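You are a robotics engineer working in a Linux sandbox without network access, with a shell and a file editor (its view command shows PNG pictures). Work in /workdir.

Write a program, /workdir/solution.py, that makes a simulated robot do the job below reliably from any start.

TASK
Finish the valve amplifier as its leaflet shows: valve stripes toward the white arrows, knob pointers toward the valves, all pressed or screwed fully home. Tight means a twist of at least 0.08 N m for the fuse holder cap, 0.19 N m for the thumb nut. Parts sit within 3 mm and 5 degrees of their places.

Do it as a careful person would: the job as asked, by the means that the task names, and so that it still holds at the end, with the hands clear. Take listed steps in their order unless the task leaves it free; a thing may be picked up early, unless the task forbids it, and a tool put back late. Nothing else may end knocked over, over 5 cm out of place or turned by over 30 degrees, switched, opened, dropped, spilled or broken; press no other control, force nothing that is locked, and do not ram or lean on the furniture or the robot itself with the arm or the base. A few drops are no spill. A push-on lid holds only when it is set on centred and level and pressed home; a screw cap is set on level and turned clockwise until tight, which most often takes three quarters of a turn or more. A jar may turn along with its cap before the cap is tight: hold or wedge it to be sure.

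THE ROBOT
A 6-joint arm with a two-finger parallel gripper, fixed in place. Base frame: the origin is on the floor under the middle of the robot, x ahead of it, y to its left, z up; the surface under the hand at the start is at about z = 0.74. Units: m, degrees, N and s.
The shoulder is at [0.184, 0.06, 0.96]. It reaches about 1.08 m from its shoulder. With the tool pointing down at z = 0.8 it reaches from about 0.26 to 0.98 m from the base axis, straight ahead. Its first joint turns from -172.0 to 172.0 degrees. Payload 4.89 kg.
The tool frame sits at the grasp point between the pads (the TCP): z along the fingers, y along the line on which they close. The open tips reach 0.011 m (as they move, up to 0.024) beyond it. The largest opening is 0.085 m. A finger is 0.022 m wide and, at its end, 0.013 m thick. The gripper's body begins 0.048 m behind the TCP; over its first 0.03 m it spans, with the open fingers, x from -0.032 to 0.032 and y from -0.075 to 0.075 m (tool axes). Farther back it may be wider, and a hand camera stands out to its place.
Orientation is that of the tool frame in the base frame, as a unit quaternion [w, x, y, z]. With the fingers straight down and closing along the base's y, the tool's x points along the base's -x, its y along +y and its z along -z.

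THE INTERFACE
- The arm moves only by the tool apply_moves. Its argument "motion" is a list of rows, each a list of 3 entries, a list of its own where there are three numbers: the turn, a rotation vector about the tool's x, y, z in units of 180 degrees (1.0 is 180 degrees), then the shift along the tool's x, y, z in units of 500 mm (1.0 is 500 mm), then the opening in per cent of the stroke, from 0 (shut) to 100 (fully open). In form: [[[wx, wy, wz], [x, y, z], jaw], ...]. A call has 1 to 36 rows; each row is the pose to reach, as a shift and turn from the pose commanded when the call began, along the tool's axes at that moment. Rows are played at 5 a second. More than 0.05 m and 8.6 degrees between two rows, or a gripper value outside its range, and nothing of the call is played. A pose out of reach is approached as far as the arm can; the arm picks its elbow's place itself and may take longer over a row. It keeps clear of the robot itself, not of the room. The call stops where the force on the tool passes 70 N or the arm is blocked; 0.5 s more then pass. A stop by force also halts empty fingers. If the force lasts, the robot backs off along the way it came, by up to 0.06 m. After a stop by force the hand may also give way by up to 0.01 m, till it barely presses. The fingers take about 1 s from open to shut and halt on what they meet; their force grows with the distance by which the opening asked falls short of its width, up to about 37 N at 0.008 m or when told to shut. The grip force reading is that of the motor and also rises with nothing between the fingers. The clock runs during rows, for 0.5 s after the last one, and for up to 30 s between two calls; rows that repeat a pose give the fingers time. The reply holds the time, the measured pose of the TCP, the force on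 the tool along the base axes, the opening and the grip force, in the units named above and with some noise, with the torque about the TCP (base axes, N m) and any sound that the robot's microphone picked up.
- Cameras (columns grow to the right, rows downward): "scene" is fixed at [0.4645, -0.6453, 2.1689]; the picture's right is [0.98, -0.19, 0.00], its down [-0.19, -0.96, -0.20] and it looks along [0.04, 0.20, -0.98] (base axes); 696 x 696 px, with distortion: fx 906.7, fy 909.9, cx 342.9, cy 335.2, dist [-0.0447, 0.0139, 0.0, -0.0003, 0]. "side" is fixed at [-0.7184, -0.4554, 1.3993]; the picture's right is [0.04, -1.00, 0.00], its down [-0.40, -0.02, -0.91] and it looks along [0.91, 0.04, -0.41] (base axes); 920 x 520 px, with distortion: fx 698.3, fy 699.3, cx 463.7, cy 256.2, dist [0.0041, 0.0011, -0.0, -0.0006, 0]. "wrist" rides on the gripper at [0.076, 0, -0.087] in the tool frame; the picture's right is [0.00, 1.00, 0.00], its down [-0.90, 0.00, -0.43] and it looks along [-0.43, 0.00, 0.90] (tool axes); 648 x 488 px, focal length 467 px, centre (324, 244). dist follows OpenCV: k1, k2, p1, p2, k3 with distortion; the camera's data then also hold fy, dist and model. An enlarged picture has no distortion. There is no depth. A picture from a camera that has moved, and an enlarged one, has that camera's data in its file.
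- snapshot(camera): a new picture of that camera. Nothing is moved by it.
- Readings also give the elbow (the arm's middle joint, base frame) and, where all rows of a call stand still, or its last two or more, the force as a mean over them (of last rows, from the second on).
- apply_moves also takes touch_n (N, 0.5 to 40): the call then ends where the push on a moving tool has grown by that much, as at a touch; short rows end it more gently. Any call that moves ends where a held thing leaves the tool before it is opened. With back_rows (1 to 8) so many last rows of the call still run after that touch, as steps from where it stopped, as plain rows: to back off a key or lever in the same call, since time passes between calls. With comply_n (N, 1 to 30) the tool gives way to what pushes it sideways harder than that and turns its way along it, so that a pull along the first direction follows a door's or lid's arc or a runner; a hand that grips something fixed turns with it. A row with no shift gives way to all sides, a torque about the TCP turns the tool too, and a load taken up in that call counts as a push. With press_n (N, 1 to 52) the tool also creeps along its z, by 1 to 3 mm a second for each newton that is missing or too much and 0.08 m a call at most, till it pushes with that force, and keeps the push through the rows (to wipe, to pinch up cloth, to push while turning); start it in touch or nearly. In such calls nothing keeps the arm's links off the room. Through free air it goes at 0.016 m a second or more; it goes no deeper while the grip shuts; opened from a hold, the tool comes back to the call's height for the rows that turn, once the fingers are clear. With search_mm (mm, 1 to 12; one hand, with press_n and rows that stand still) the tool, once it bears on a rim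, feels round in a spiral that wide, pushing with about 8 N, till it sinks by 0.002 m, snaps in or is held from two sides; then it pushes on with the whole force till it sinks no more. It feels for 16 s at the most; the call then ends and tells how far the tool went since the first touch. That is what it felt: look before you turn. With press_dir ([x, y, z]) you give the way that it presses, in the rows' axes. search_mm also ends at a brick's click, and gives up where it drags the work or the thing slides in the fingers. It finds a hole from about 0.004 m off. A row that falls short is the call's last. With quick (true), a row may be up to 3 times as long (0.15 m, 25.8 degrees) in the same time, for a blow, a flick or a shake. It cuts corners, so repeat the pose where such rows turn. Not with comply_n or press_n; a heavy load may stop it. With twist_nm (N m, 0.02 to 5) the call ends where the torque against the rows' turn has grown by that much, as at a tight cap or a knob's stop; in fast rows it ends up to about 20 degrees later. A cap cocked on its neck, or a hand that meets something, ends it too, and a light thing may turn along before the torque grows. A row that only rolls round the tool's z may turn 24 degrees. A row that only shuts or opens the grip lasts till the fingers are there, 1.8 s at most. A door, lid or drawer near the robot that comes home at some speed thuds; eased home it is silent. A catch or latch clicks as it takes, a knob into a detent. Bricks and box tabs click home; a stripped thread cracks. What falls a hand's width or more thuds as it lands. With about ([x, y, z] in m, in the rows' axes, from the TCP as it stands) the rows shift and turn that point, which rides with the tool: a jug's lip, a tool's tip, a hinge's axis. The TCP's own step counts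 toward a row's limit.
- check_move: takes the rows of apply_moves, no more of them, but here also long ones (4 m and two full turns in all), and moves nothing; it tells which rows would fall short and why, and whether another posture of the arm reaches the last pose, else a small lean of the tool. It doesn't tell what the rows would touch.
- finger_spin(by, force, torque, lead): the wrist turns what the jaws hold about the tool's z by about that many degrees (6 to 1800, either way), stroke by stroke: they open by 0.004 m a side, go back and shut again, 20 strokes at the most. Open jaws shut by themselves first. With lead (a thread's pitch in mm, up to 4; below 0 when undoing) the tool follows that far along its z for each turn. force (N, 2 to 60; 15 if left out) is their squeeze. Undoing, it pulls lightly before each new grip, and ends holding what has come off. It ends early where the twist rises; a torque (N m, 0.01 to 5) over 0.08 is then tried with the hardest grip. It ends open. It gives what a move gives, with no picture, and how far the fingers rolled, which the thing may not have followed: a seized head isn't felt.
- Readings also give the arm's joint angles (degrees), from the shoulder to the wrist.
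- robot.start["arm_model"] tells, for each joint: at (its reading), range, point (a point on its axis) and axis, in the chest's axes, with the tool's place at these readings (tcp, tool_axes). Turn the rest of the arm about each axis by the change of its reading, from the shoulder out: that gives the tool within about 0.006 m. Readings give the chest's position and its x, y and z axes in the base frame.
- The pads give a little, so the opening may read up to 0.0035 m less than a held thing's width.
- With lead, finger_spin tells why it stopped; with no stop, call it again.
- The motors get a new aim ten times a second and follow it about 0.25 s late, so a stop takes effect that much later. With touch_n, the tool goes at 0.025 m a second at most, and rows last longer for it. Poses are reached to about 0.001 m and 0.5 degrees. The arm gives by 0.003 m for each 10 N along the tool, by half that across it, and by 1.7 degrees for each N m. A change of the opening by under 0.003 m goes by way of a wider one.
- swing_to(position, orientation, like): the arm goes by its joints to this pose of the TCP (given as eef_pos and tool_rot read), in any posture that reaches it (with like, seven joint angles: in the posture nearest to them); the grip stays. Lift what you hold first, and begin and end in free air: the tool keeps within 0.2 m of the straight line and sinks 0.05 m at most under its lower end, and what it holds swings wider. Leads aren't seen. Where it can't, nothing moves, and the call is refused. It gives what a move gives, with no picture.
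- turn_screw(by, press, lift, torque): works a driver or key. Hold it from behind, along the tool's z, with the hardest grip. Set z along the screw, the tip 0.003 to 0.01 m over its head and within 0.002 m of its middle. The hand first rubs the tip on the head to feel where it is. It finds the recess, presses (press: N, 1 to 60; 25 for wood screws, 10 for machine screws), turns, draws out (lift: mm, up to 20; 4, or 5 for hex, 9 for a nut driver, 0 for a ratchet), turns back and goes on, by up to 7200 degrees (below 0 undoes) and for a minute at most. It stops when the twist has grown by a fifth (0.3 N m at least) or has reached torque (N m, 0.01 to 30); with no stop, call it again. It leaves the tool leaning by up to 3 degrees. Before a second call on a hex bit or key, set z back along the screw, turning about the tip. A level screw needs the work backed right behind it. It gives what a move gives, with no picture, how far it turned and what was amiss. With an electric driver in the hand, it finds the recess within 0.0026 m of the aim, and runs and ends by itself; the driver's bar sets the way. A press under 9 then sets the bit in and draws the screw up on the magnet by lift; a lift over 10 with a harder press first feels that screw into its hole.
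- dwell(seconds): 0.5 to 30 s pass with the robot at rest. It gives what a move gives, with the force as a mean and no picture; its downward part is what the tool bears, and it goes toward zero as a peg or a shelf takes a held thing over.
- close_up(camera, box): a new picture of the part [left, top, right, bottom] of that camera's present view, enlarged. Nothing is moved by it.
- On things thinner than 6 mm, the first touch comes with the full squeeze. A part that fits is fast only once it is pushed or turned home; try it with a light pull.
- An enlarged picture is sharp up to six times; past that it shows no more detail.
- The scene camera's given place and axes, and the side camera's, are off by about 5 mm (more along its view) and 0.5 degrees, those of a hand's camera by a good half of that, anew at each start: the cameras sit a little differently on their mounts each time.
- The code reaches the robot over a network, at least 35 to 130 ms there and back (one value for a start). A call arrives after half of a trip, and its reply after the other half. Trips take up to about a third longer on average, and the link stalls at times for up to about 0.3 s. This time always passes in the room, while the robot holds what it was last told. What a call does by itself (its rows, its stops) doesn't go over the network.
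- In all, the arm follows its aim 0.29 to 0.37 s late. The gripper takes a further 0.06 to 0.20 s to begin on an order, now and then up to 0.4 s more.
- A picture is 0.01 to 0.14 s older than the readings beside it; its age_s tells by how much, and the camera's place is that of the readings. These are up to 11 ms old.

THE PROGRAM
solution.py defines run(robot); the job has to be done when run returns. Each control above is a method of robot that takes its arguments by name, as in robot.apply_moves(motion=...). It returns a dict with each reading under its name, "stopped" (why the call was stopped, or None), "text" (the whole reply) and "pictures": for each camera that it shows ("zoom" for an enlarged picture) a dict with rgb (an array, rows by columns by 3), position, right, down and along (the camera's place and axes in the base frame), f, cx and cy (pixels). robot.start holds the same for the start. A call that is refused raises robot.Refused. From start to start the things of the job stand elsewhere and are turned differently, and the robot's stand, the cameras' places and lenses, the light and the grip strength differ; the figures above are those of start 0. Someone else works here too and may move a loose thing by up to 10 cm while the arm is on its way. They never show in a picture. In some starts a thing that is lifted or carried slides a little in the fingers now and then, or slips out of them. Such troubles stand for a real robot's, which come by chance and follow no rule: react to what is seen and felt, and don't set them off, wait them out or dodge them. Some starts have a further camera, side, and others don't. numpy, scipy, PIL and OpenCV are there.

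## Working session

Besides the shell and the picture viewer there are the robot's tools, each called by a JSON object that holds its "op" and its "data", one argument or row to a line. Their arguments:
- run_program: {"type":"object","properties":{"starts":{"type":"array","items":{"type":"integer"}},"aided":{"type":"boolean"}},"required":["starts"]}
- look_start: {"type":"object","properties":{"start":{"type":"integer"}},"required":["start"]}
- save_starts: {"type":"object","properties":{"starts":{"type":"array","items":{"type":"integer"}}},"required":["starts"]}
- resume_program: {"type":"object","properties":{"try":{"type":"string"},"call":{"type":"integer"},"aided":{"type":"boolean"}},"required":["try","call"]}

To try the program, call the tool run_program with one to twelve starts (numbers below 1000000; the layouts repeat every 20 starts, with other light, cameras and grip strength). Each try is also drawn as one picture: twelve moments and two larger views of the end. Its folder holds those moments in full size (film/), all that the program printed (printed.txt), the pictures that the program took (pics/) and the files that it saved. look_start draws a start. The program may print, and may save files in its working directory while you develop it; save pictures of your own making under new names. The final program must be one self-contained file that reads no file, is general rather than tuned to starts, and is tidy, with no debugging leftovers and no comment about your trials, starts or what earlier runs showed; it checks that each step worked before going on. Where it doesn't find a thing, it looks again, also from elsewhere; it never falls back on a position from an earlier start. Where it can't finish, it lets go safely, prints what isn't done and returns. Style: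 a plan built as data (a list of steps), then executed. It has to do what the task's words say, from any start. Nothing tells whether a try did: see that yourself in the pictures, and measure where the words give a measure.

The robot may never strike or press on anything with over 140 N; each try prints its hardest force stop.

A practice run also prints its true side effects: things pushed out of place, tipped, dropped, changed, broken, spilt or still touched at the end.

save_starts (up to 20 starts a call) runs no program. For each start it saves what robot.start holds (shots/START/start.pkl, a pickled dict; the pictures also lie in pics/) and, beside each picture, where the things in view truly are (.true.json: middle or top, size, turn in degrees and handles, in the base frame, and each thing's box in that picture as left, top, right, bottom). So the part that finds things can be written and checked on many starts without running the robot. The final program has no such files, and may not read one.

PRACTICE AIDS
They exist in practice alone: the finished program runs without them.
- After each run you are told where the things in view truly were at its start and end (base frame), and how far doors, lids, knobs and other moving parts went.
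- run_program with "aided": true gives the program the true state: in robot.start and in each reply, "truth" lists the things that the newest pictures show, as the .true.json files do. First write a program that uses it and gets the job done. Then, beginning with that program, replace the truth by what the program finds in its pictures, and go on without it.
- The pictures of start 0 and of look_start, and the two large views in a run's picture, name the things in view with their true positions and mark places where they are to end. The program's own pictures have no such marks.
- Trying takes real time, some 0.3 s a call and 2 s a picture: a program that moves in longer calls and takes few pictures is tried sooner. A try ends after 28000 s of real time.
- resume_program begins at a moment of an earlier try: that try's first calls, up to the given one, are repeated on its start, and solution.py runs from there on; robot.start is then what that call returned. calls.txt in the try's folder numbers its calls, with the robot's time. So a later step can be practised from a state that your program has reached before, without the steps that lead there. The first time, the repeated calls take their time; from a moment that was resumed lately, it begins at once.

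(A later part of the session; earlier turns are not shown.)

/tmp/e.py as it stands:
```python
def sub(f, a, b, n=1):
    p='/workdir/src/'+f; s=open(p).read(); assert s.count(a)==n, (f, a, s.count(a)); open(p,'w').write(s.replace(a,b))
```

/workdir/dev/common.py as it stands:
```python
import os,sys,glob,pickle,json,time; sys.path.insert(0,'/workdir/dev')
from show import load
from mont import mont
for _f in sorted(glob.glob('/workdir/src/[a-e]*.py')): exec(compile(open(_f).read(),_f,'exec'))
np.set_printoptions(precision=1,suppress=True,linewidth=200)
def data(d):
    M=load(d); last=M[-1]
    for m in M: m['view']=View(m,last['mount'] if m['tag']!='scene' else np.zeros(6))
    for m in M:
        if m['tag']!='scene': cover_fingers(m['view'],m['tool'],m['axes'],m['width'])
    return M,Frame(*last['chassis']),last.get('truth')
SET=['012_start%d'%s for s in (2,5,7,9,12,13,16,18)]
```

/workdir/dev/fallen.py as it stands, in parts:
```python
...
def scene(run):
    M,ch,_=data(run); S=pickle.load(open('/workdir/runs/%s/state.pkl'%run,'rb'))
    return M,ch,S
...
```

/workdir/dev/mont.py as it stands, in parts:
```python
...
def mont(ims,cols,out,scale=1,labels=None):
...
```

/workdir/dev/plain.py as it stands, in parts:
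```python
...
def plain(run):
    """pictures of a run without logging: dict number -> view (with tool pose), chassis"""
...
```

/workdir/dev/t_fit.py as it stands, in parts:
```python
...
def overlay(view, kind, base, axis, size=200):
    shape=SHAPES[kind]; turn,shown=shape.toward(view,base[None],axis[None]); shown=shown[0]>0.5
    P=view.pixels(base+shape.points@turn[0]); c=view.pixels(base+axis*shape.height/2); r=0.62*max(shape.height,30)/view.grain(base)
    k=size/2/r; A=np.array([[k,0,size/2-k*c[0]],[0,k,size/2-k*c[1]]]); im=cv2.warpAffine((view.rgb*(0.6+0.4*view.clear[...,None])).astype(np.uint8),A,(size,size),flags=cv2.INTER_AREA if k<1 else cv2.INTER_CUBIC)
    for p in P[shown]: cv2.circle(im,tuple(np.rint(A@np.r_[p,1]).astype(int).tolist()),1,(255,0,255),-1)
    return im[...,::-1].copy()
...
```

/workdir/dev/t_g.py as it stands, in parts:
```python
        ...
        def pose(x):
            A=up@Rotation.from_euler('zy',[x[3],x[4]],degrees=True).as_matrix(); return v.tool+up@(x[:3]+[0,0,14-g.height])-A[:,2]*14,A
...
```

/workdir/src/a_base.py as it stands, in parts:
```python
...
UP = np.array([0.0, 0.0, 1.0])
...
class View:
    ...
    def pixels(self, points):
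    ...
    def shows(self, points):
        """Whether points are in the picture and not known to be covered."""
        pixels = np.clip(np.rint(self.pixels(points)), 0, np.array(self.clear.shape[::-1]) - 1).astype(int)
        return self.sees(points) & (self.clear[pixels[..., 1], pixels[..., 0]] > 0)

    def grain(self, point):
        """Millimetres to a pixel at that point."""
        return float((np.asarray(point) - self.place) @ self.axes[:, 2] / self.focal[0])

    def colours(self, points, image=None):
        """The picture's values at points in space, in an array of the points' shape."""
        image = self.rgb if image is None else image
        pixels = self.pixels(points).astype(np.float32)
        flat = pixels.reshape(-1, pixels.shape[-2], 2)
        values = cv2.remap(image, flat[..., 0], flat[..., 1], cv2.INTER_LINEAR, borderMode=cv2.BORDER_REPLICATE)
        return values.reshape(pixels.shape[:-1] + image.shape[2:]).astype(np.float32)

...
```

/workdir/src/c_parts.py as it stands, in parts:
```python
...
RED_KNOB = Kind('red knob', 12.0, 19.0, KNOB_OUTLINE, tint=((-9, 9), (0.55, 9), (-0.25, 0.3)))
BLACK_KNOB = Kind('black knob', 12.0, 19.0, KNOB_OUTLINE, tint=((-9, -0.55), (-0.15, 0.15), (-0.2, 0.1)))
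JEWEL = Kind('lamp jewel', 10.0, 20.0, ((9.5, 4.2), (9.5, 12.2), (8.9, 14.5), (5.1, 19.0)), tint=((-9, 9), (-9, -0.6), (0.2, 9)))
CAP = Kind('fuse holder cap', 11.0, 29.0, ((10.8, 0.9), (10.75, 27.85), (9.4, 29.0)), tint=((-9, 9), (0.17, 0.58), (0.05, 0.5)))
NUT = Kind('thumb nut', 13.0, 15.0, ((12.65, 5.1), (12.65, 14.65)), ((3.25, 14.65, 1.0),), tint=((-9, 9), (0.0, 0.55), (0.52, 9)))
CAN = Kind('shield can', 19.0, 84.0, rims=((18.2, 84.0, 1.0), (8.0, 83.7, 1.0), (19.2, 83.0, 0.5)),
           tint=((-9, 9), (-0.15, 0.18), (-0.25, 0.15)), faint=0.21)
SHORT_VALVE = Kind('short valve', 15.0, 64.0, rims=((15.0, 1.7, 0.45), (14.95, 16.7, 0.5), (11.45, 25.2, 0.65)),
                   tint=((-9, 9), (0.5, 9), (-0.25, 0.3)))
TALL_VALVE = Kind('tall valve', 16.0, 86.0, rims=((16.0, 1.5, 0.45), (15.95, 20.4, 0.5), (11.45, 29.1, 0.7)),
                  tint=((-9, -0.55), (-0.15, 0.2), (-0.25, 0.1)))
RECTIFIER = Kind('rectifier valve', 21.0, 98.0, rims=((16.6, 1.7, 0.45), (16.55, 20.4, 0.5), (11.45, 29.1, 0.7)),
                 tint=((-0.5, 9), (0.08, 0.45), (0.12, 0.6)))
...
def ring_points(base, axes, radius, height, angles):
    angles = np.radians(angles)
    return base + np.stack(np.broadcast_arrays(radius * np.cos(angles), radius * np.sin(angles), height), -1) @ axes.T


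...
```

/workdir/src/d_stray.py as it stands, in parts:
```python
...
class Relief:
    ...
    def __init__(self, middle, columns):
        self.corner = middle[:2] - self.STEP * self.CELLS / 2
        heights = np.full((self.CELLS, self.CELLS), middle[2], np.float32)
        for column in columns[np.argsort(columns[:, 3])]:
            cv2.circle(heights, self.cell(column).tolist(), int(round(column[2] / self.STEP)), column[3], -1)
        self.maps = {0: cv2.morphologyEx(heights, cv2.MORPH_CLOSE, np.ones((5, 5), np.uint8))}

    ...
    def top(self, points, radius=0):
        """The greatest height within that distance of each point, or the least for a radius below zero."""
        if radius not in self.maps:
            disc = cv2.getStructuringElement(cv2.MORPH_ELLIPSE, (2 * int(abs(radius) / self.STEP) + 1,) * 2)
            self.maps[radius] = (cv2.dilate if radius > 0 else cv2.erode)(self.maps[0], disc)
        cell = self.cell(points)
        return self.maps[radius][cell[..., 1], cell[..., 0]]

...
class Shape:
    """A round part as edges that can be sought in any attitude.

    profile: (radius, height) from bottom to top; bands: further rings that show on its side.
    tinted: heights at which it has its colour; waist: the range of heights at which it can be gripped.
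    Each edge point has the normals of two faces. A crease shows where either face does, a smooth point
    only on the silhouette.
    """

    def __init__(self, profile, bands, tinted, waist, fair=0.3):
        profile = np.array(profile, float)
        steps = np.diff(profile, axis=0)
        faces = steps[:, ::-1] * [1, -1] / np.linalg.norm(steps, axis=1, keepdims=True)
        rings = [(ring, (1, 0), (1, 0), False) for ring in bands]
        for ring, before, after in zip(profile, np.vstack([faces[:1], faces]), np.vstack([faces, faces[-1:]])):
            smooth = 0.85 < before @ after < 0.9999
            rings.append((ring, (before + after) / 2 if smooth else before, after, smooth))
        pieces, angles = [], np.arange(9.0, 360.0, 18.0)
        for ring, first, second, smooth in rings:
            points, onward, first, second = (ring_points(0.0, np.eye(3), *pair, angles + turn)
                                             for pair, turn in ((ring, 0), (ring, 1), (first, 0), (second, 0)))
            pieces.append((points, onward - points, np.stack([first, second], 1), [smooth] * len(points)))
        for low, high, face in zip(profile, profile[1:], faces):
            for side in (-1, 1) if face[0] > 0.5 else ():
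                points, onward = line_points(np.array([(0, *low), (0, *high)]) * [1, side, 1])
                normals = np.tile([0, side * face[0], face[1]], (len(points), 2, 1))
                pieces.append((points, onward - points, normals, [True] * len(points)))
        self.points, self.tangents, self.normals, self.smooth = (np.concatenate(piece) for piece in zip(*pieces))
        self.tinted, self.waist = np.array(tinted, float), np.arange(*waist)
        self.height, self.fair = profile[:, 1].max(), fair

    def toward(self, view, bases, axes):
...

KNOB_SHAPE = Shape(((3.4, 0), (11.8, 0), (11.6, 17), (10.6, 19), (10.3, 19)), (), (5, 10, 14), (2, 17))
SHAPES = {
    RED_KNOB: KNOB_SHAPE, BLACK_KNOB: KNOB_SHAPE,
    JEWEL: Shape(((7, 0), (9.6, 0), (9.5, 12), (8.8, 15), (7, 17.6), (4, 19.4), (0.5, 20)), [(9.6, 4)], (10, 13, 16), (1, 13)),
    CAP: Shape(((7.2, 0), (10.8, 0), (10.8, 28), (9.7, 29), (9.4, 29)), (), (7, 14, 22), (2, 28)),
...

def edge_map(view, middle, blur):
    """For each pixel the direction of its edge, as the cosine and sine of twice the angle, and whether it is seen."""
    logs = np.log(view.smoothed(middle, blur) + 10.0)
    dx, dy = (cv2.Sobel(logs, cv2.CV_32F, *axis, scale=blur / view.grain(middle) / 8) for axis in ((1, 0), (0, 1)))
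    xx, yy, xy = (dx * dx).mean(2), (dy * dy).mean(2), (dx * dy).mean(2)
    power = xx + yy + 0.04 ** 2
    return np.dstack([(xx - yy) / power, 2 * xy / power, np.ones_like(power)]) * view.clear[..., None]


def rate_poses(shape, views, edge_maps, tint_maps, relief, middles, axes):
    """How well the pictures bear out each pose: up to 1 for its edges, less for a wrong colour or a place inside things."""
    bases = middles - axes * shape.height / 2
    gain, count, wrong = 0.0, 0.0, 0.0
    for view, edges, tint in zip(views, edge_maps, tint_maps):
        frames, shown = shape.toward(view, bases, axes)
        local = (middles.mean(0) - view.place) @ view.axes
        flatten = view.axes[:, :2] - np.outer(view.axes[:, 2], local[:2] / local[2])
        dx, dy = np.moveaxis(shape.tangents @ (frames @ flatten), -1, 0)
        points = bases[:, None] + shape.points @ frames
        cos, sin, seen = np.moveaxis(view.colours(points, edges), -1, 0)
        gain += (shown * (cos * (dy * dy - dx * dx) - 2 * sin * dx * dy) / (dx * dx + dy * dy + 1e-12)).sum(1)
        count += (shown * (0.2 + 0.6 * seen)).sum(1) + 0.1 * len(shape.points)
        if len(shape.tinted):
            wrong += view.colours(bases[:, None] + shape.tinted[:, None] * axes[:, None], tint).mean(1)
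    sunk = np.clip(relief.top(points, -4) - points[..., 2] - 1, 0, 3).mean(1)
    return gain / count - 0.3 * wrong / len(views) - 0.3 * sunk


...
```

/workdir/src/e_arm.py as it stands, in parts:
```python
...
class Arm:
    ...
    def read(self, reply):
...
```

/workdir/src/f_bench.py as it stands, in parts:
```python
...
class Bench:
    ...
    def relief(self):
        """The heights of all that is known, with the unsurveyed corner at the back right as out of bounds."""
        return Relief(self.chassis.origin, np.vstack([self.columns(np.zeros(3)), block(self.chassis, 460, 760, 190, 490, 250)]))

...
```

```bash
cd /workdir; cat src/h_rescue.py src/i_plan.py; cat build.sh final.sh; ls dev; cat dev/dbg.py dev/x_plain.py
```

```text
# ---------------------------------------------------------------- after a trouble

LEANS = (-42.0, -35.0, -20.0, 0.0, 20.0, 40.0, 55.0, 62.0)
WRIST_RADIUS = 62
RESCUE_ROUNDS = 6


class Hold:
    """A way to take a fallen part and to turn it by leaning the hand.

    tcp, heading, lean: the hand's pose as it shuts; release: its lean as it lets go.
    foot: where the part then meets the table, seen from the TCP along the heading.
    upright: whether the part then stands; otherwise it lies, to be taken once more.
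    """

    def __init__(self, worth, tcp, heading, lean, release, foot, upright):
        self.worth, self.tcp, self.heading, self.lean = worth, tcp, heading, lean
        self.release, self.foot, self.upright = release, foot, upright


def holds(stray, relief, heading, lean):
    """The best ways to take a fallen part at one heading and lean, one for each attitude it can be turned to."""
    kind, grip, axes = stray.kind, GRIPS[stray.kind], pointing_down(heading, lean)
    cloud, tip = hand_cloud(grip.width, grip.opening), tip_length(grip.width)
    waist = stray.base + np.outer(SHAPES[kind].waist, stray.axis)
    line = stray.base + np.outer(np.linspace(0, kind.height, 15), stray.axis)
    outline = np.vstack([line + side * kind.radius * np.cross(stray.axis, axes[:, 1]) for side in (-1, 0, 1)])

    tcps = (waist[2::4, None] + np.outer(np.arange(-9, 10, 3), direction(heading))).reshape(-1, 3) - (tip - 12) * axes[:, 2]
    hand = underside(cloud @ axes.T)
    tcps[:, 2] += np.maximum(relief.lift(tcps[:, None] + hand, 2) + 1.5, 0)
    x, _, z = np.moveaxis((waist - tcps[:, None]) @ axes, -1, 0)
    pinched = ((abs(x) < 10) & (z < tip - 1) & (z > tip - 30)).sum(1)
    x, _, z = np.moveaxis((outline - tcps[:, None]) @ axes, -1, 0)
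    low, high, _, under = hand_slabs(grip.width, grip.opening)[4:].T[..., None, None]
    free = (pinched >= 5) & ~((x > low - 2) & (x < high + 2) & (-z > under - 2)).any((0, 2))
    if not free.any():
        return
    tcps = tcps[free]
    worth = np.minimum(pinched[free], 14) + 4 * (relief.lift(tcps[:, None] + hand, 6) < -1)
    worth = worth - 0.15 * np.linalg.norm(tcps + (tip - 10) * axes[:, 2] - line.mean(0), axis=1)

    slant = np.degrees(np.arctan2(-stray.axis @ direction(heading), stray.axis[2]))
    for goal in (0.0, 90.0, -90.0):
        release = lean + wrap(slant - goal)
        if LEANS[0] <= release <= LEANS[-1]:
            turned = (outline - tcps[:, None]) @ axes @ pointing_down(0.0, release).T
            bottom = turned[..., 2].min(1)
            floor = np.minimum(bottom, (cloud @ pointing_down(0.0, release)[2]).min() - 1.0)
            total = worth - 1.5 * (bottom - floor) - 0.03 * (abs(lean) + abs(release)) + 8 * (goal == 0) * 2
            i = np.argmax(total)
            yield Hold(total[i], tcps[i], heading, lean, release, np.array([turned[i, :, 0].mean(), 0.0, floor[i]]), goal == 0)


class Rescuer(Fitter):
    """A fitter that can also clear its hand after a trouble, and stand fallen parts up again."""

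    def clear_hand(self):
        """Puts back what the hand holds, lifts the hand clear and opens it."""
        arm, bench = self.arm, self.bench
        arm.resume()
        if self.holding():
            arm.move(arm.aim + UP * 30, lean=arm.lean, step=5.0)
            self.put_down(*self.source)
        else:
            self.held, bench.level = None, SAFE_LEVEL
            arm.set_jaw(min(max(arm.width + 8.0, arm.jaw), STROKE))
        self.withdraw()

    def withdraw(self):
        arm, bench = self.arm, self.bench
        clear = at_height(arm.aim, max(arm.aim[2], bench.table + bench.level + 30))
        bench.go(arm.within_reach(clear, pointing_down(arm.heading)), arm.heading, ease=False)
        arm.set_jaw(STROKE)

    def recover(self, kind):
        self.clear_hand()
        self.bench.find_again(kind)

    def reaches(self, relief, tcp, heading, lean):
        """Whether the arm can take a leaning pose with its wrist clear of everything."""
        arm, axes = self.arm, pointing_down(heading, lean)
        joints = arm.wrist_joints(tcp, axes)
        chain = np.vstack([tcp - 180 * axes[:, 2], joints, (joints[1:] + joints[:-1]) / 2])
        return (abs(arm.wrist_turn(tcp, heading)) < WRIST_LIMIT - 20 and apart(joints[0], arm.pivot) > 280
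                and min(arm.spare_reach(tcp + UP * rise, axes) for rise in (0, 60)) > 10
                and relief.lift(chain, WRIST_RADIUS) < -WRIST_RADIUS)

    def free_seats(self):
        seats = self.bench.rack.world(np.array(RACK_SEATS), 0, RACK_TOP)
        return [seat for seat in seats if all(apart(seat, part.base) > 20 for part in self.bench.parts)]

    def landing(self, kind, hold, relief, spots):
        """The place, heading and lean at which to set a part down, or None. A part that is laid down needs room to be taken again."""
        grip, racked = GRIPS[kind], kind in VALVES and hold.upright
        cloud = hand_cloud(grip.width, grip.opening)
        leans = [hold.release] + ([] if hold.upright else [LEANS[1], LEANS[-2]])
        hands = [underside(cloud @ pointing_down(0.0, lean).T) for lean in leans]
        headings = sorted(self.bench.back + np.arange(-180.0, 180.0, 15.0), key=lambda h: abs(wrap(h - hold.heading)))
        for margin in (12, 4):
            for spot in self.free_seats() if racked else spots:
                for heading in headings:
                    tcp = spot - rot_z(heading) @ hold.foot
                    if all(relief.lift(tcp + hand @ rot_z(heading).T, margin) < max(spot[2] - tcp[2] - hand[:, 2].min(), 0) + 0.1
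                           and self.reaches(relief, tcp, heading, lean) for hand, lean in zip(hands, leans)):
                        return spot, heading, hold.release
        return None

    def plan_shift(self, stray):
        """The best way to take a fallen part, and where to set it down."""
        relief, spots = self.bench.relief(), self.roomy_spots()[:15]
        headings = bearing(stray.axis) + np.arange(0.0, 360.0, 15.0 if abs(stray.axis[2]) > 0.975 else 180.0)
        options = [hold for heading in headings for lean in LEANS for hold in holds(stray, relief, heading, lean)
                   if self.reaches(relief, hold.tcp, heading, lean)]
        for hold in options:
            hold.worth -= 20 * sum(apart(place, hold.tcp) < 20 and abs(wrap(heading - hold.heading)) < 18 for place, heading in self.blocked)
        for hold in sorted(options, key=lambda hold: -hold.worth)[:20]:
            landing = self.landing(stray.kind, hold, relief, spots)
            if landing:
                return hold, landing
        raise Trouble('there is no room to take the fallen %s' % stray.kind.name)

    def shift(self, stray):
        """Takes a fallen part and sets it down in the open: upright if one turn of the hand does that, else lying."""
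        arm, bench, kind = self.arm, self.bench, stray.kind
        hold, landing = self.plan_shift(stray)
        NOTE('shift', vars(hold), bench.chassis.local(landing[0]), wrap(landing[1] - bench.back))
        arm.jaw = GRIPS[kind].opening
        bench.go(hold.tcp + UP * 60, hold.heading, hold.lean)
        self.close_on(kind, hold.tcp, hold.heading, hold.lean)
        self.held, self.source = Part(kind, hold.foot, sure=False), landing
        hang = max(np.linalg.norm(stray.base + stray.axis * height - hold.tcp) for height in (0, kind.height))
        bench.level = max(SAFE_LEVEL, POST_TOP + 35 + hang)
        arm.move(arm.aim + UP * 40, lean=hold.lean, step=5.0, ease=False)
        self.put_down(*landing)
        self.withdraw()

    def turn_in_rack(self, part):
        """Turns a valve in its seat until its stripe points along the rack, so that it can be taken and fitted."""
        turn = wrap(self.bench.rack.yaw + 180 - part.mark)
        if abs(turn) > 35:
            headings = self.bench.rack.yaw + np.arange(0.0, 360.0, 10.0)
            room = np.minimum(self.room(part.kind, part.base, headings), self.room(part.kind, part.base, headings + turn))
            heading = headings[np.argmax(np.minimum(room, AMPLE_ROOM) + 3 * self.sight(part.kind, part.base, headings))]
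            self.grasp(part, heading)
            self.put_down(part.base, heading + turn)

    def make_ready(self, kind):
        """Sees to it that all parts of a kind stand upright on the table or in the rack."""
        bench = self.bench
        for _ in range(RESCUE_ROUNDS):
            if kind not in SHAPES or sum(part.kind is kind and part.sure for part in bench.parts) >= bench.stock(kind):
                return
            stray = bench.find_stray(kind)
            if stray is None:
                return
            stands = self.free_seats() if kind in VALVES else [at_height(stray.base + stray.axis * kind.height / 2, bench.table)]
            stand = min(stands, key=lambda place: apart(place, stray.base))
            if stray.axis[2] < 0.97 or np.linalg.norm(stand - stray.base) > 5:
                self.shift(stray)
            elif kind in VALVES:
                bench.parts.append(Part(kind, at_height(stray.base, stand[2]), stray.mark))
                self.turn_in_rack(bench.parts[-1])
            else:
                bench.parts.append(Part(kind, stand))


# ---------------------------------------------------------------- the plan

ATTEMPTS = 6
# The leaflet's steps as (action, part, place on the chassis, name of the place).
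PLAN = [
    (Fitter.push_on, SHORT_VALVE, SOCKETS[0], 'socket 1'),
    (Fitter.push_on, SHORT_VALVE, SOCKETS[1], 'socket 2'),
    (Fitter.push_on, TALL_VALVE, SOCKETS[2], 'socket 3'),
    (Fitter.push_on, TALL_VALVE, SOCKETS[3], 'socket 4'),
    (Fitter.push_on, RECTIFIER, SOCKETS[4], 'socket 5'),
    (Fitter.push_on, CAN, SOCKETS[0], 'valve 1'),
    (Fitter.push_on, CAN, SOCKETS[1], 'valve 2'),
    (Fitter.push_on, RED_KNOB, SHAFTS[0], 'shaft 1'),
    (Fitter.push_on, BLACK_KNOB, SHAFTS[1], 'shaft 2'),
    (Fitter.push_on, BLACK_KNOB, SHAFTS[2], 'shaft 3'),
    (Fitter.push_on, RED_KNOB, SHAFTS[3], 'shaft 4'),
    (Fitter.push_on, JEWEL, LAMP, 'the lamp'),
    (Fitter.push_on, FUSE, HOLDER, 'the fuse holder'),
    (Fitter.screw_on, CAP, HOLDER, 'the fuse holder'),
    (Fitter.lay_on, GUARD, (0.0, 0.0), 'the posts'),
    (Fitter.screw_on, NUT, POSTS[0], 'the left post'),
    (Fitter.screw_on, NUT, POSTS[1], 'the right post'),
]


def carry_out(fitter, action, kind, spot):
    """Does one step. After a trouble it clears the hand, looks again and has another go."""
    fitted = len(fitter.bench.fitted)
    for attempt in range(ATTEMPTS):
        NOTE('==', kind.name, attempt)
        try:
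            if attempt:
                fitter.recover(kind)
            fitter.make_ready(kind)
            return action(fitter, kind, spot)
        except Trouble as trouble:
            print('%s: %s' % (kind.name, trouble))
            NOTE('!!', trouble)
            if len(fitter.bench.fitted) > fitted:
                break
    raise Trouble('the %s could not be fitted' % kind.name)


def run(robot):
    fitter, steps = Rescuer(robot), list(PLAN)
    try:
        fitter.bench.survey()
        while steps:
            carry_out(fitter, *steps[0][:3])
            steps.pop(0)
    except (Trouble, robot.Refused) as trouble:
        print('Stopped: %s' % trouble)
    try:
        fitter.clear_hand()
    except (Trouble, robot.Refused) as trouble:
        print('The hand may not be clear: %s' % trouble)
    for _, kind, _, place in steps:
        print('Not done: the %s on %s' % (kind.name, place))
    if not steps:
        print('The amplifier is finished.')
#!/bin/bash
cd /workdir; cat src/*.py "$@" > solution.py; python3 -m py_compile solution.py && python3 -m pyflakes solution.py 2>/dev/null | grep -v "imported but\|redefinition" | head
#!/bin/bash
# builds the final, hook-free solution.py
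cd /workdir
cat src/*.py | grep -v '^ *NOTE(' | sed 's/ or FORCE(kind)//' > solution.py
python3 -m py_compile solution.py && (python3 -m pyflakes solution.py 2>/dev/null; grep -n "NOTE\|FORCE" solution.py; wc -l solution.py)
ba0.py
common.py
dbg.py
drops.py
ed.py
fallen.py
lib0.py
lib1.py
mont.py
moved.py
plain.py
proto.py
proto2.py
proto3.py
rims.py
sec.sh
show.py
slides.py
t_bias.py
t_cal.py
t_cap.py
t_faint.py
t_fit.py
t_g.py
t_grey.py
t_grey2.py
t_hand.py
t_hold.py
t_kind.py
t_leaf.py
t_leaf2.py
t_leaf3.py
t_mark.py
t_nut.py
t_room.py
t_side.py
t_spot.py
tri1.py
tri2.py
vis0.py
x3.npy
x_all.py
x_drop.py
x_fall.py
x_gdrop.py
x_plain.py
x_probe.py
x_pull.py
x_push.py
x_screw.py
x_seat.py
x_survey.py


import pickle, time, inspect as _inspect, traceback
np.set_printoptions(precision=1, suppress=True, linewidth=200)
_log = open('log.txt', 'w')
_G = {'n': 0, 'truth': None, 'bench': None}
def LOG(*a): print(*a, file=_log, flush=True)
def _fmt(v): return '%.2f' % v if isinstance(v, (float, np.floating)) else v
def _who(depth=2): return '<'.join(f.function for f in _inspect.stack(0)[depth:depth + 4] if f.function not in ('run', '<module>', '<listcomp>', '<lambda>', 'play', '_read', '_look'))
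def NOTE(*a, part=None):
    extra = []
    if part is not None and _G['truth']:
        near = [t for t in _G['truth'] if 'chassis' not in t['name'] and np.hypot(*(np.array(t['centre'][:2]) * 1000 - part.base[:2])) < 15 and t['name'].split()[-1] == part.kind.name.split()[-1]]
        for t in near[:1]:
            extra = ['| truth', np.array(t['centre'][:2]) * 1000 - _G['arm'].bias[:2] - part.base[:2], 'top %.1f' % (1000 * t['foot_top_z'][1] - part.base[2] - part.kind.height), 'yaw', t['yaw'], 'tilt', t['tilt']]
    LOG('  *', *[_fmt(v) for v in a], *extra)
_SKIP = ('clock','eef_pos','tool_rot','contact_force','wrist_torque','gripper_width','grip_force','joint angles','elbow','chest position','chest axes','mean force',"joints allow a turn about the tool's z of",'truth')
def SAY(a, tag):
    r = a.reply; extra = [l[:130] for l in r['text'].split('\n') if l.split(':')[0] not in _SKIP]
    b = _G['bench']; ch = b.chassis if b is not None else None
    p = ch.local(a.place) if ch is not None else a.place
    LOG(tag, 't', r['clock'], p, 'h %.1f' % wrap(bearing(a.axes[:, 1]) - 90 - (ch.yaw + 90 if ch is not None else 0)), 'F', a.force, 'Tz', r['wrist_torque'][2], 'w %.1f' % a.width, r['grip_force'], extra or '')
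_read0, _look0, _bench0 = Arm.read, Arm.look, Bench.__init__
def _read(self, reply):
    new = reply is not getattr(self, 'reply', None)
    _read0(self, reply); _G['arm'] = self
    if new and not _G.get('quiet'): SAY(self, _who())
class _Spy:
    def __init__(self, robot): self._r = robot
    def __getattr__(self, name):
        f = getattr(self._r, name)
        if name not in ('snapshot', 'close_up'): return f
        def g(**kw):
            r = f(**kw); _G['truth'] = r.get('truth'); return r
        return g
def _look(self, box=None):
    if not isinstance(self.robot, _Spy): self.robot = _Spy(self.robot)
    view = _look0(self, box); tag = _who()
    p = {k: v for k, v in view.picture.items() if k != 'rgb'}
    b = _G['bench']; ch = b.chassis
    _meta = open('meta%02d.pks' % (_G['n'] // 50), 'ab')
    pickle.dump(dict(p, png=cv2.imencode('.png', view.rgb)[1], tag=tag, tool=self.place.copy(), axes=self.axes.copy(), mount=self.mount.copy(), bias=self.bias.copy(), width=self.width, clock=self.reply['clock'], truth=_G['truth'], chassis=None if ch is None else (ch.origin, ch.yaw)), _meta); _meta.close()
    LOG('  # picture', _G['n'], tag); _G['n'] += 1
    return view
def _bench(self, arm): _bench0(self, arm); _G['bench'] = self
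Arm.read, Arm.look, Bench.__init__ = _read, _look, _bench

def FORCE(kind): return False
_run = run
def run(robot):
    try: _run(robot)
    except Exception as e: LOG(traceback.format_exc()); print('failed', repr(e))
```

```bash
cd /workdir; cat dev/x_fall.py dev/fallen.py dev/t_fit.py; cat /tmp/b.txt; ls runs | tail -40; cat /tmp/e.py
```

```text
def FORCE(kind): return False
def let_fall(f, kind, spot, share):
    arm, bench = f.arm, f.bench
    seat, heading = f.seat(kind, spot), (f.fit_heading(spot) if kind not in THREADS else bench.back)
    level = bench.table + bench.level
    stops = arm.climb(arm.aim, arm.heading, 0.0, level) + [(at_height(seat, level), heading, 0.0)]
    poses = arm.route(stops, ease=False)
    k = max(int(share * len(poses)), 1)
    poses = poses + poses[-1:] * 4
    rows = [[list(Rotation.from_matrix(arm.aim_axes.T @ axes).as_rotvec() / np.pi), list(arm.aim_axes.T @ (place - arm.aim) / 500.0),
             0.0 if j < k else min(100.0, 100 * (GRIPS[kind].width + 10) / STROKE)] for j, (place, axes) in enumerate(poses[:k + 4])]
    arm.read(arm.robot.apply_moves(motion=rows)); arm.resume(); arm.jaw = STROKE
    f.held, bench.level = None, SAFE_LEVEL
    arm.read(arm.robot.dwell(seconds=2.0))
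    LOG('DROP', kind.name, 'at', bench.chassis.local(poses[k][0]), k, len(poses) - 4)
def state(bench):
    P = lambda parts: [(p.kind.name, p.base) for p in parts]
    F = lambda f: None if f is None else (f.origin, f.yaw)
    return dict(parts=P(bench.parts), fitted=P(bench.fitted), rack=F(bench.rack), guard=F(bench.guard), leaflet=F(bench.leaflet), n=_G['n'], refs=len(bench.references))
def run(robot):
    rng = np.random.default_rng(int(1e4 * abs(robot.start['eef_pos'][0] + robot.start['eef_pos'][1])) + 7)
    f = Fitter(robot); arm, bench = f.arm, f.bench; bench.survey()
    S = {'first': state(bench)}
    first = [p.base.copy() for p in bench.parts]
    for n, (action, kind, spot, _) in enumerate(PLAN):
        try:
            if n in (0, 2) and rng.random() < 0.5: action(f, kind, spot)
            elif rng.random() < (0.6 if kind is not GUARD else 0.5):
                f.take_guard() if kind is GUARD else f.take(kind, spot)
                let_fall(f, kind, spot, 0.1 + 0.8 * rng.random())
                f.clear_hand()
        except Exception as e:
            LOG(traceback.format_exc())
            try: f.clear_hand()
            except Exception: LOG(traceback.format_exc())
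    S['last'] = state(bench)
    T = {}
    for place, heading, lean, _ in bench.references:
        bench.go(place, heading, lean, ease=False); arm.look()
        for t in _G['truth']: T[(t['name'], tuple(np.round(t['centre'], 2)))] = t
    S['things'] = []
    pickle.dump(S, open('state.pkl', 'wb'))
    for t in T.values():
        c = 1000 * np.array(t['centre']); p = bench.chassis.local(c)
        if 'chassis' in t['name'] or p[2] < -5 or abs(p[0]) > 520 or p[1] > 330: continue
        if t['tilt'] < 3 and (any(apart(c, q) < 3 for q in first) or any(apart(p, q.base) < 3 for q in bench.fitted)): continue
        if 'guard' in t['name'] and bench.guard is not None: continue
        n = _G['n']
        try: bench.see_around(c + rng.normal(0, 5, 3) * [1, 1, 0], 200 if 'guard' in t['name'] else 80 if 'valve' in t['name'] else 45)
        except Trouble as e: LOG(traceback.format_exc()); continue
        S['things'].append((t, n)); LOG('THING', t['name'], p, t['tilt'])
        pickle.dump(S, open('state.pkl', 'wb'))
    print(len(S['things']), 'things')
_run = run
def run(robot):
    try: _run(robot)
    except Exception as e: LOG(traceback.format_exc()); print('failed', repr(e))
from common import *
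for _f in sorted(glob.glob('/workdir/src/[f-h]*.py')): exec(compile(open(_f).read(),_f,'exec'))
def NOTE(*a,**k): pass
RUNS=sorted(os.path.basename(d) for d in glob.glob('/workdir/runs/025_*'))
KINDS={k.name:k for k in (RED_KNOB,BLACK_KNOB,JEWEL,CAP,NUT,CAN,SHORT_VALVE,TALL_VALVE,RECTIFIER,GUARD,FUSE)}
def scene(run):
    M,ch,_=data(run); S=pickle.load(open('/workdir/runs/%s/state.pkl'%run,'rb'))
    return M,ch,S
def bench_of(ch,st):
    b=Bench(None); b.chassis=ch
    for k in ('rack','guard','leaflet'): setattr(b,k,None if st[k] is None else Frame(*st[k]))
    b.parts=[Part(KINDS[n],p) for n,p in st['parts']]; b.fitted=[Part(KINDS[n],p) for n,p in st['fitted']]
    return b
from fallen import *
CENTRE={SHORT_VALVE:25.5,TALL_VALVE:36.5,RECTIFIER:42.5}
def overlay(view, kind, base, axis, size=200):
    shape=SHAPES[kind]; turn,shown=shape.toward(view,base[None],axis[None]); shown=shown[0]>0.5
    P=view.pixels(base+shape.points@turn[0]); c=view.pixels(base+axis*shape.height/2); r=0.62*max(shape.height,30)/view.grain(base)
    k=size/2/r; A=np.array([[k,0,size/2-k*c[0]],[0,k,size/2-k*c[1]]]); im=cv2.warpAffine((view.rgb*(0.6+0.4*view.clear[...,None])).astype(np.uint8),A,(size,size),flags=cv2.INTER_AREA if k<1 else cv2.INTER_CUBIC)
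    for p in P[shown]: cv2.circle(im,tuple(np.rint(A@np.r_[p,1]).astype(int).tolist()),1,(255,0,255),-1)
    return im[...,::-1].copy()
if __name__=='__main__':
    C={(r,n):(k,p) for f in '01' for r,n,k,p in pickle.load(open('/tmp/cand%s.pkl'%f,'rb'))}
    ims=[];names=[];line={};fits={}
    for run in RUNS:
        M,ch,S=scene(run); b=bench_of(ch,S['last']); relief=Relief(ch.origin,b.columns(np.zeros(3))); grey=table_grey(M[10]['view'])
        for t,n in S['things']:
            k,p=C[run,n]; kind=KINDS[k]
            if p is None or kind not in SHAPES or not any(w in k for w in sys.argv[2:]): continue
            V=[M[n+j]['view'] for j in range(4)]
            for v in V: relief.shade(v,p)
            t0=time.time(); score,base,axis=fit_pose(V,kind,p,relief,grey)
            err=base+axis*CENTRE.get(kind,kind.height/2)-1000*np.array(t['centre'])+M[-1]['bias']*[1,1,0]; tilt=np.degrees(np.arccos(axis[2]))
            bad=np.linalg.norm(err)>3 or abs(tilt-t['tilt'])>6
            if bad:
                print(run[-2:],n,k[:9],'%.2f'%score,err,'tilt %d/%d'%(tilt,t['tilt']),ch.local(1000*np.array(t['centre'])),'BAD',flush=True)
                for v in (V[0],V[2]): ims.append(overlay(v,kind,base,axis)); names.append('%s %d'%(run[-2:],n))
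            else: fits[run,n]=(k,base,axis); line.setdefault(k,[]).append('%.2f/%.1f/%+d'%(score,np.linalg.norm(err),tilt-t['tilt']))
    for k,l in line.items(): print(k,*l)
    print('%.1fs'%(time.time()-t0)); pickle.dump(fits,open('/tmp/fits_%s.pkl'%sys.argv[1],'wb'))
    if ims: mont(ims[:48],8,'/tmp/%s.png'%sys.argv[1],1.0,names)
64 83 short val 0.03 [ 2.4 -0.4 17.4] tilt 93/93 [-487.4   98.9   -4.9] BAD
64 95 rectifier 0.01 [  6.6  41.1 -25.6] tilt 176/88 [-62.7 -72.7  80.1] BAD
69 82 tall valv 0.18 [ -8.5 -21.8  35.3] tilt 139/67 [-72.    7.3  91.5] BAD
70 74 short val 0.21 [-3.9 -3.2 18.8] tilt 162/18 [-200.8   45.1   42.1] BAD
74 90 tall valv 0.21 [11.7 11.5  8.3] tilt 102/111 [-188.2  140.8   28.6] BAD
020_start53
020_start56
020_start58
021_start0
021_start1
021_start2
021_start3
021_start4
021_start5
022_start10
022_start11
022_start13
022_start14
022_start7
022_start8
024_start7
025_start61
025_start62
025_start63
025_start64
025_start65
025_start66
025_start68
025_start69
025_start70
025_start74
025_start75
025_start77
026_start100
026_start101
026_start102
026_start103
026_start104
026_start106
026_start108
026_start110
026_start111
026_start114
026_start117
026_start119
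def sub(f, a, b, n=1):
    p='/workdir/src/'+f; s=open(p).read(); assert s.count(a)==n, (f, a, s.count(a)); open(p,'w').write(s.replace(a,b))
```

View /tmp/a.png

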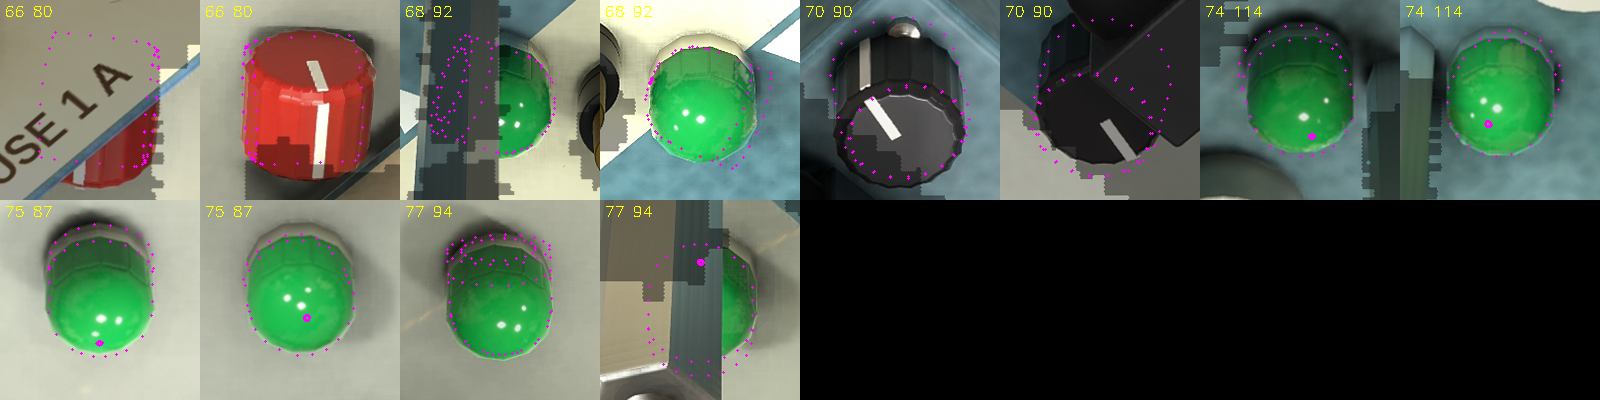

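```bash
cd /workdir; cat > /tmp/ed1.py <<'EOF'
exec(open('/tmp/e.py').read())
sub('d_stray.py', """    tinted: heights at which it has its colour; waist: the range of heights at which it can be gripped.
""", """    tinted: heights at which it has its colour; bezel: the height below which it has not.
    waist: the range of heights at which it can be gripped; fair: the least rating of a true pose.
""")
sub('d_stray.py', "def __init__(self, profile, bands, tinted, waist, fair=0.3):", "def __init__(self, profile, bands, tinted, waist, fair=0.3, bezel=0.0):")
sub('d_stray.py', """        self.height, self.fair = profile[:, 1].max(), fair
""", """        self.height, self.fair, self.plain = profile[:, 1].max(), fair, self.points[:, 2] < bezel
""")
sub('d_stray.py', """[(9.6, 4)], (10, 13, 16), (1, 13)),""", """[(9.6, 4)], (10, 13, 16), (1, 13),
                 bezel=3.0),""")
sub('d_stray.py', """    sunk = np.clip(relief.top(points, -4) - points[..., 2] - 1, 0, 3).mean(1)
    return gain / count - 0.3 * wrong / len(views) - 0.3 * sunk
""", """        if shape.plain.any():
            wrong += 3 * (shown * (seen - view.colours(points, tint)))[:, shape.plain].mean(1)
    sunk = np.clip(relief.top(points, -4) - points[..., 2] - 1, 0, 3).mean(1)
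    standing = np.clip(1 - np.hypot(*axes[:, :2].T) / 0.3, 0, 1)
    return gain / count - 0.3 * wrong / len(views) - 0.3 * sunk + 0.05 * standing
""")
sub('h_rescue.py', "8 * (goal == 0) * 2", "16 * (goal == 0)")
EOF
python3 /tmp/ed1.py; cat /tmp/b.txt | tail -8; cd dev; export OMP_NUM_THREADS=1 MALLOC_TRIM_THRESHOLD_=4000000000 MALLOC_MMAP_THRESHOLD_=2000000000; time python3 t_fit.py j jewel; cat common.py; free -m
```

```text
70 74 short val 0.21 [-3.9 -3.2 18.8] tilt 162/18 [-200.8   45.1   42.1] BAD
74 90 tall valv 0.21 [11.7 11.5  8.3] tilt 102/111 [-188.2  140.8   28.6] BAD
77 82 rectifier 0.06 [-41.3 -12.3 -14.8] tilt 137/0 [-235.7  151.4   62.3] BAD
shield can 0.57/1.2/+0 0.58/0.6/+0 0.57/1.2/+1 0.60/0.8/+0 0.56/0.7/+0 0.59/0.6/+0 0.72/0.5/+0 0.58/0.4/+0 0.66/1.0/+0 0.68/0.8/+0 0.63/0.6/+0 0.61/1.0/+0 0.69/1.4/+0 0.54/0.8/+0 0.62/0.8/+0
short valve 0.45/0.3/+0 0.43/0.8/+0 0.33/0.6/-1 0.44/0.3/+0 0.34/1.8/-1 0.37/0.9/+0 0.39/1.2/+0
tall valve 0.46/0.1/+0 0.31/1.1/+0 0.31/0.4/+0 0.44/0.7/+0 0.35/1.3/+1 0.33/0.6/+0 0.37/1.6/+1
rectifier valve 0.33/0.9/+0 0.33/1.0/+2 0.27/0.9/+0 0.24/0.6/+1 0.23/0.4/+0 0.27/0.8/+0
6.4s
61 102 lamp jewe 0.27 [ 2.1  0.3 -0.7] tilt 68/127 [208.3 -52.2  10.1] BAD
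64 111 lamp jewe 0.35 [ 0.9 -2.6  2.9] tilt 51/153 [191.  -44.6  10.1] BAD
68 92 lamp jewe 0.34 [ 0.9 -0.4 -2.9] tilt 79/0 [122.5 -36.2  72.1] BAD
70 98 lamp jewe 0.30 [ 0.8 -2.   3.2] tilt 50/153 [120.2  23.7  72.1] BAD
77 94 lamp jewe 0.35 [-0.5 -0.  -1.7] tilt 69/0 [223.7  78.2  10.3] BAD
lamp jewel 0.45/0.8/+1 0.52/0.9/+3
6.5s
import os,sys,glob,pickle,json,time; sys.path.insert(0,'/workdir/dev')
from show import load
from mont import mont
for _f in sorted(glob.glob('/workdir/src/[a-e]*.py')): exec(compile(open(_f).read(),_f,'exec'))
np.set_printoptions(precision=1,suppress=True,linewidth=200)
def data(d):
    M=load(d); last=M[-1]
    for m in M: m['view']=View(m,last['mount'] if m['tag']!='scene' else np.zeros(6))
    for m in M:
        if m['tag']!='scene': cover_fingers(m['view'],m['tool'],m['axes'],m['width'])
    return M,Frame(*last['chassis']),last.get('truth')
SET=['012_start%d'%s for s in (2,5,7,9,12,13,16,18)]
               total        used        free      shared  buff/cache   available
Mem:            3991         350        3181          13         690        3640
Swap:              0           0           0
real	1m17.384s
user	0m54.396s
sys	0m16.579s
```

```bash
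cd /workdir/dev; cat > /tmp/j.py <<'EOF'
import sys; sys.path.insert(0,'/workdir/dev')
from t_fit import *
ims=[];names=[]
for r,n in (('61',102),('64',111),('77',94),('75',87)):
    M,ch,S=scene('025_start'+r)
    t=[t for t,m in S['things'] if m==n][0]
    c=1000*np.array(t['centre'])-M[-1]['bias']*[1,1,0]
    for j in range(4):
        v=M[n+j]['view']; v.clear[:]=1
        if t['tilt']<3: ims.append(overlay(v,JEWEL,c-UP*10,UP,300))
        else: ims.append(overlay(v,JEWEL,c-UP*10,UP,300)*0+cv2.resize(cv2.getRectSubPix(v.rgb,(int(37/v.grain(c)),)*2,tuple(v.pixels(c).tolist())),(300,300))[...,::-1])
        names.append('%s %d'%(r,t['tilt']))
mont(ims,4,'/tmp/j.png',1.0,names)
EOF
python3 /tmp/j.py
```

```text
(no output)
```

View /tmp/j.png

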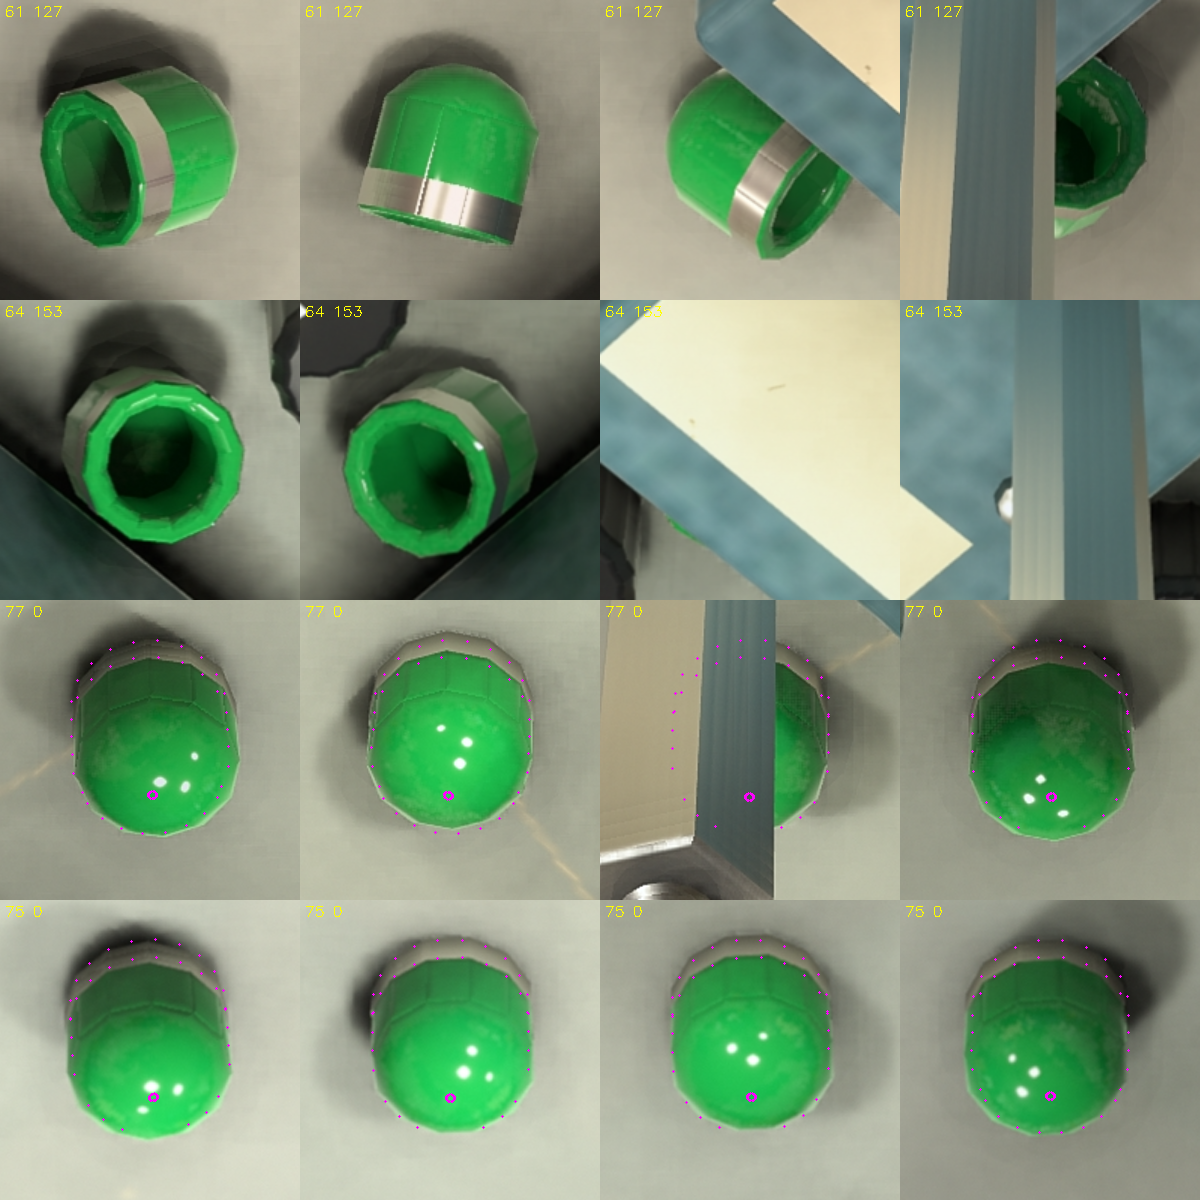

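```bash
cd /workdir; cat > /tmp/ed1.py <<'EOF'
exec(open('/tmp/e.py').read())
sub('d_stray.py', "bezel: the height below which it has not.", "plain: a ring (radius, height) on its side that has not.")
sub('d_stray.py', "fair=0.3, bezel=0.0):", "fair, plain=None):")
sub('d_stray.py', """        self.height, self.fair, self.plain = profile[:, 1].max(), fair, self.points[:, 2] < bezel
""", """        self.plain = None if plain is None else ring_points(0.0, np.eye(3), *plain, np.arange(-45, 46, 15))
        self.height, self.fair = profile[:, 1].max(), fair
""")
sub('d_stray.py', """        if shape.plain.any():
            wrong += 3 * (shown * (seen - view.colours(points, tint)))[:, shape.plain].mean(1)
""", """        if shape.plain is not None:
            ring = bases[:, None] + shape.plain @ frames
            wrong += (view.shows(ring) - view.colours(ring, tint)).clip(0, 1).mean(1)
""")
s=open('/workdir/src/d_stray.py').read()
a=s.index('KNOB_SHAPE = '); b=s.index('def edge_map')
s=s[:a]+'''KNOB_SHAPE = Shape(((3.4, 0), (11.8, 0), (11.6, 17), (10.6, 19), (10.3, 19)), (), (5, 10, 14), (2, 17), 0.33)
SHAPES = {
    RED_KNOB: KNOB_SHAPE, BLACK_KNOB: KNOB_SHAPE,
    JEWEL: Shape(((6.3, 0), (9.6, 0), (9.6, 11.5), (9.3, 13.5), (8.7, 15), (7.9, 16.4), (6.8, 17.7), (4, 19.4), (0.5, 20)),
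                 [(9.6, 4.3)], (10, 13, 16), (1, 13), 0.28, plain=(9.6, 2.2)),
    CAP: Shape(((7.2, 0), (10.8, 0), (10.8, 28), (9.7, 29), (9.4, 29)), (), (7, 14, 22), (2, 28), 0.33),
    NUT: Shape(((3.25, 0), (7, 0), (7, 5), (12.65, 5), (12.65, 14.8), (3.25, 14.8)), (), (7, 10, 13), (5, 16), 0.3),
    CAN: Shape(((18, 0), (19, 0), (19, 84), (8, 84)), (), (), (10, 75), 0.35),
    SHORT_VALVE: Shape(((9, 1), (15, 1), (15, 17), (13.8, 17), (13.8, 55), (12, 60), (8, 63), (0.5, 64)),
                       ((11.45, 25.2), (11.45, 46)), (5, 9, 13), (30, 55), 0.25),
    TALL_VALVE: Shape(((9, 1), (16, 1), (16, 20.5), (15.5, 20.5), (15.5, 77), (13.5, 82), (9, 85), (0.5, 86)),
                      ((11.45, 29.1), (11.45, 68)), (5, 10, 15), (35, 75), 0.25),
    RECTIFIER: Shape(((9, 1), (16.6, 1), (16.6, 20.5), (15, 20.5), (21, 50), (21, 62), (14, 80), (14, 90), (12, 94.5),
                      (8, 97), (0.5, 98)), ((11.45, 29.1), (11.45, 80)), (5, 10, 15), (50, 63), 0.19)}


'''+s[b:]
open('/workdir/src/d_stray.py','w').write(s)
EOF
python3 /tmp/ed1.py; cd dev; export OMP_NUM_THREADS=1 MALLOC_TRIM_THRESHOLD_=4000000000 MALLOC_MMAP_THRESHOLD_=2000000000; time python3 t_fit.py j jewel
```

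```text
68 92 lamp jewe 0.45 [-0.1  0.6  0.1] tilt 6/0 [122.5 -36.2  72.1] BAD
75 87 lamp jewe 0.56 [ 0.1  0.4 -0.5] tilt 8/0 [262.  -61.6  10.2] BAD
lamp jewel 0.46/0.6/+1 0.45/1.8/+2 0.45/1.4/+0 0.48/0.8/+1 0.42/1.0/+2
4.9s
real	1m28.432s
user	0m49.874s
sys	0m28.708s
```

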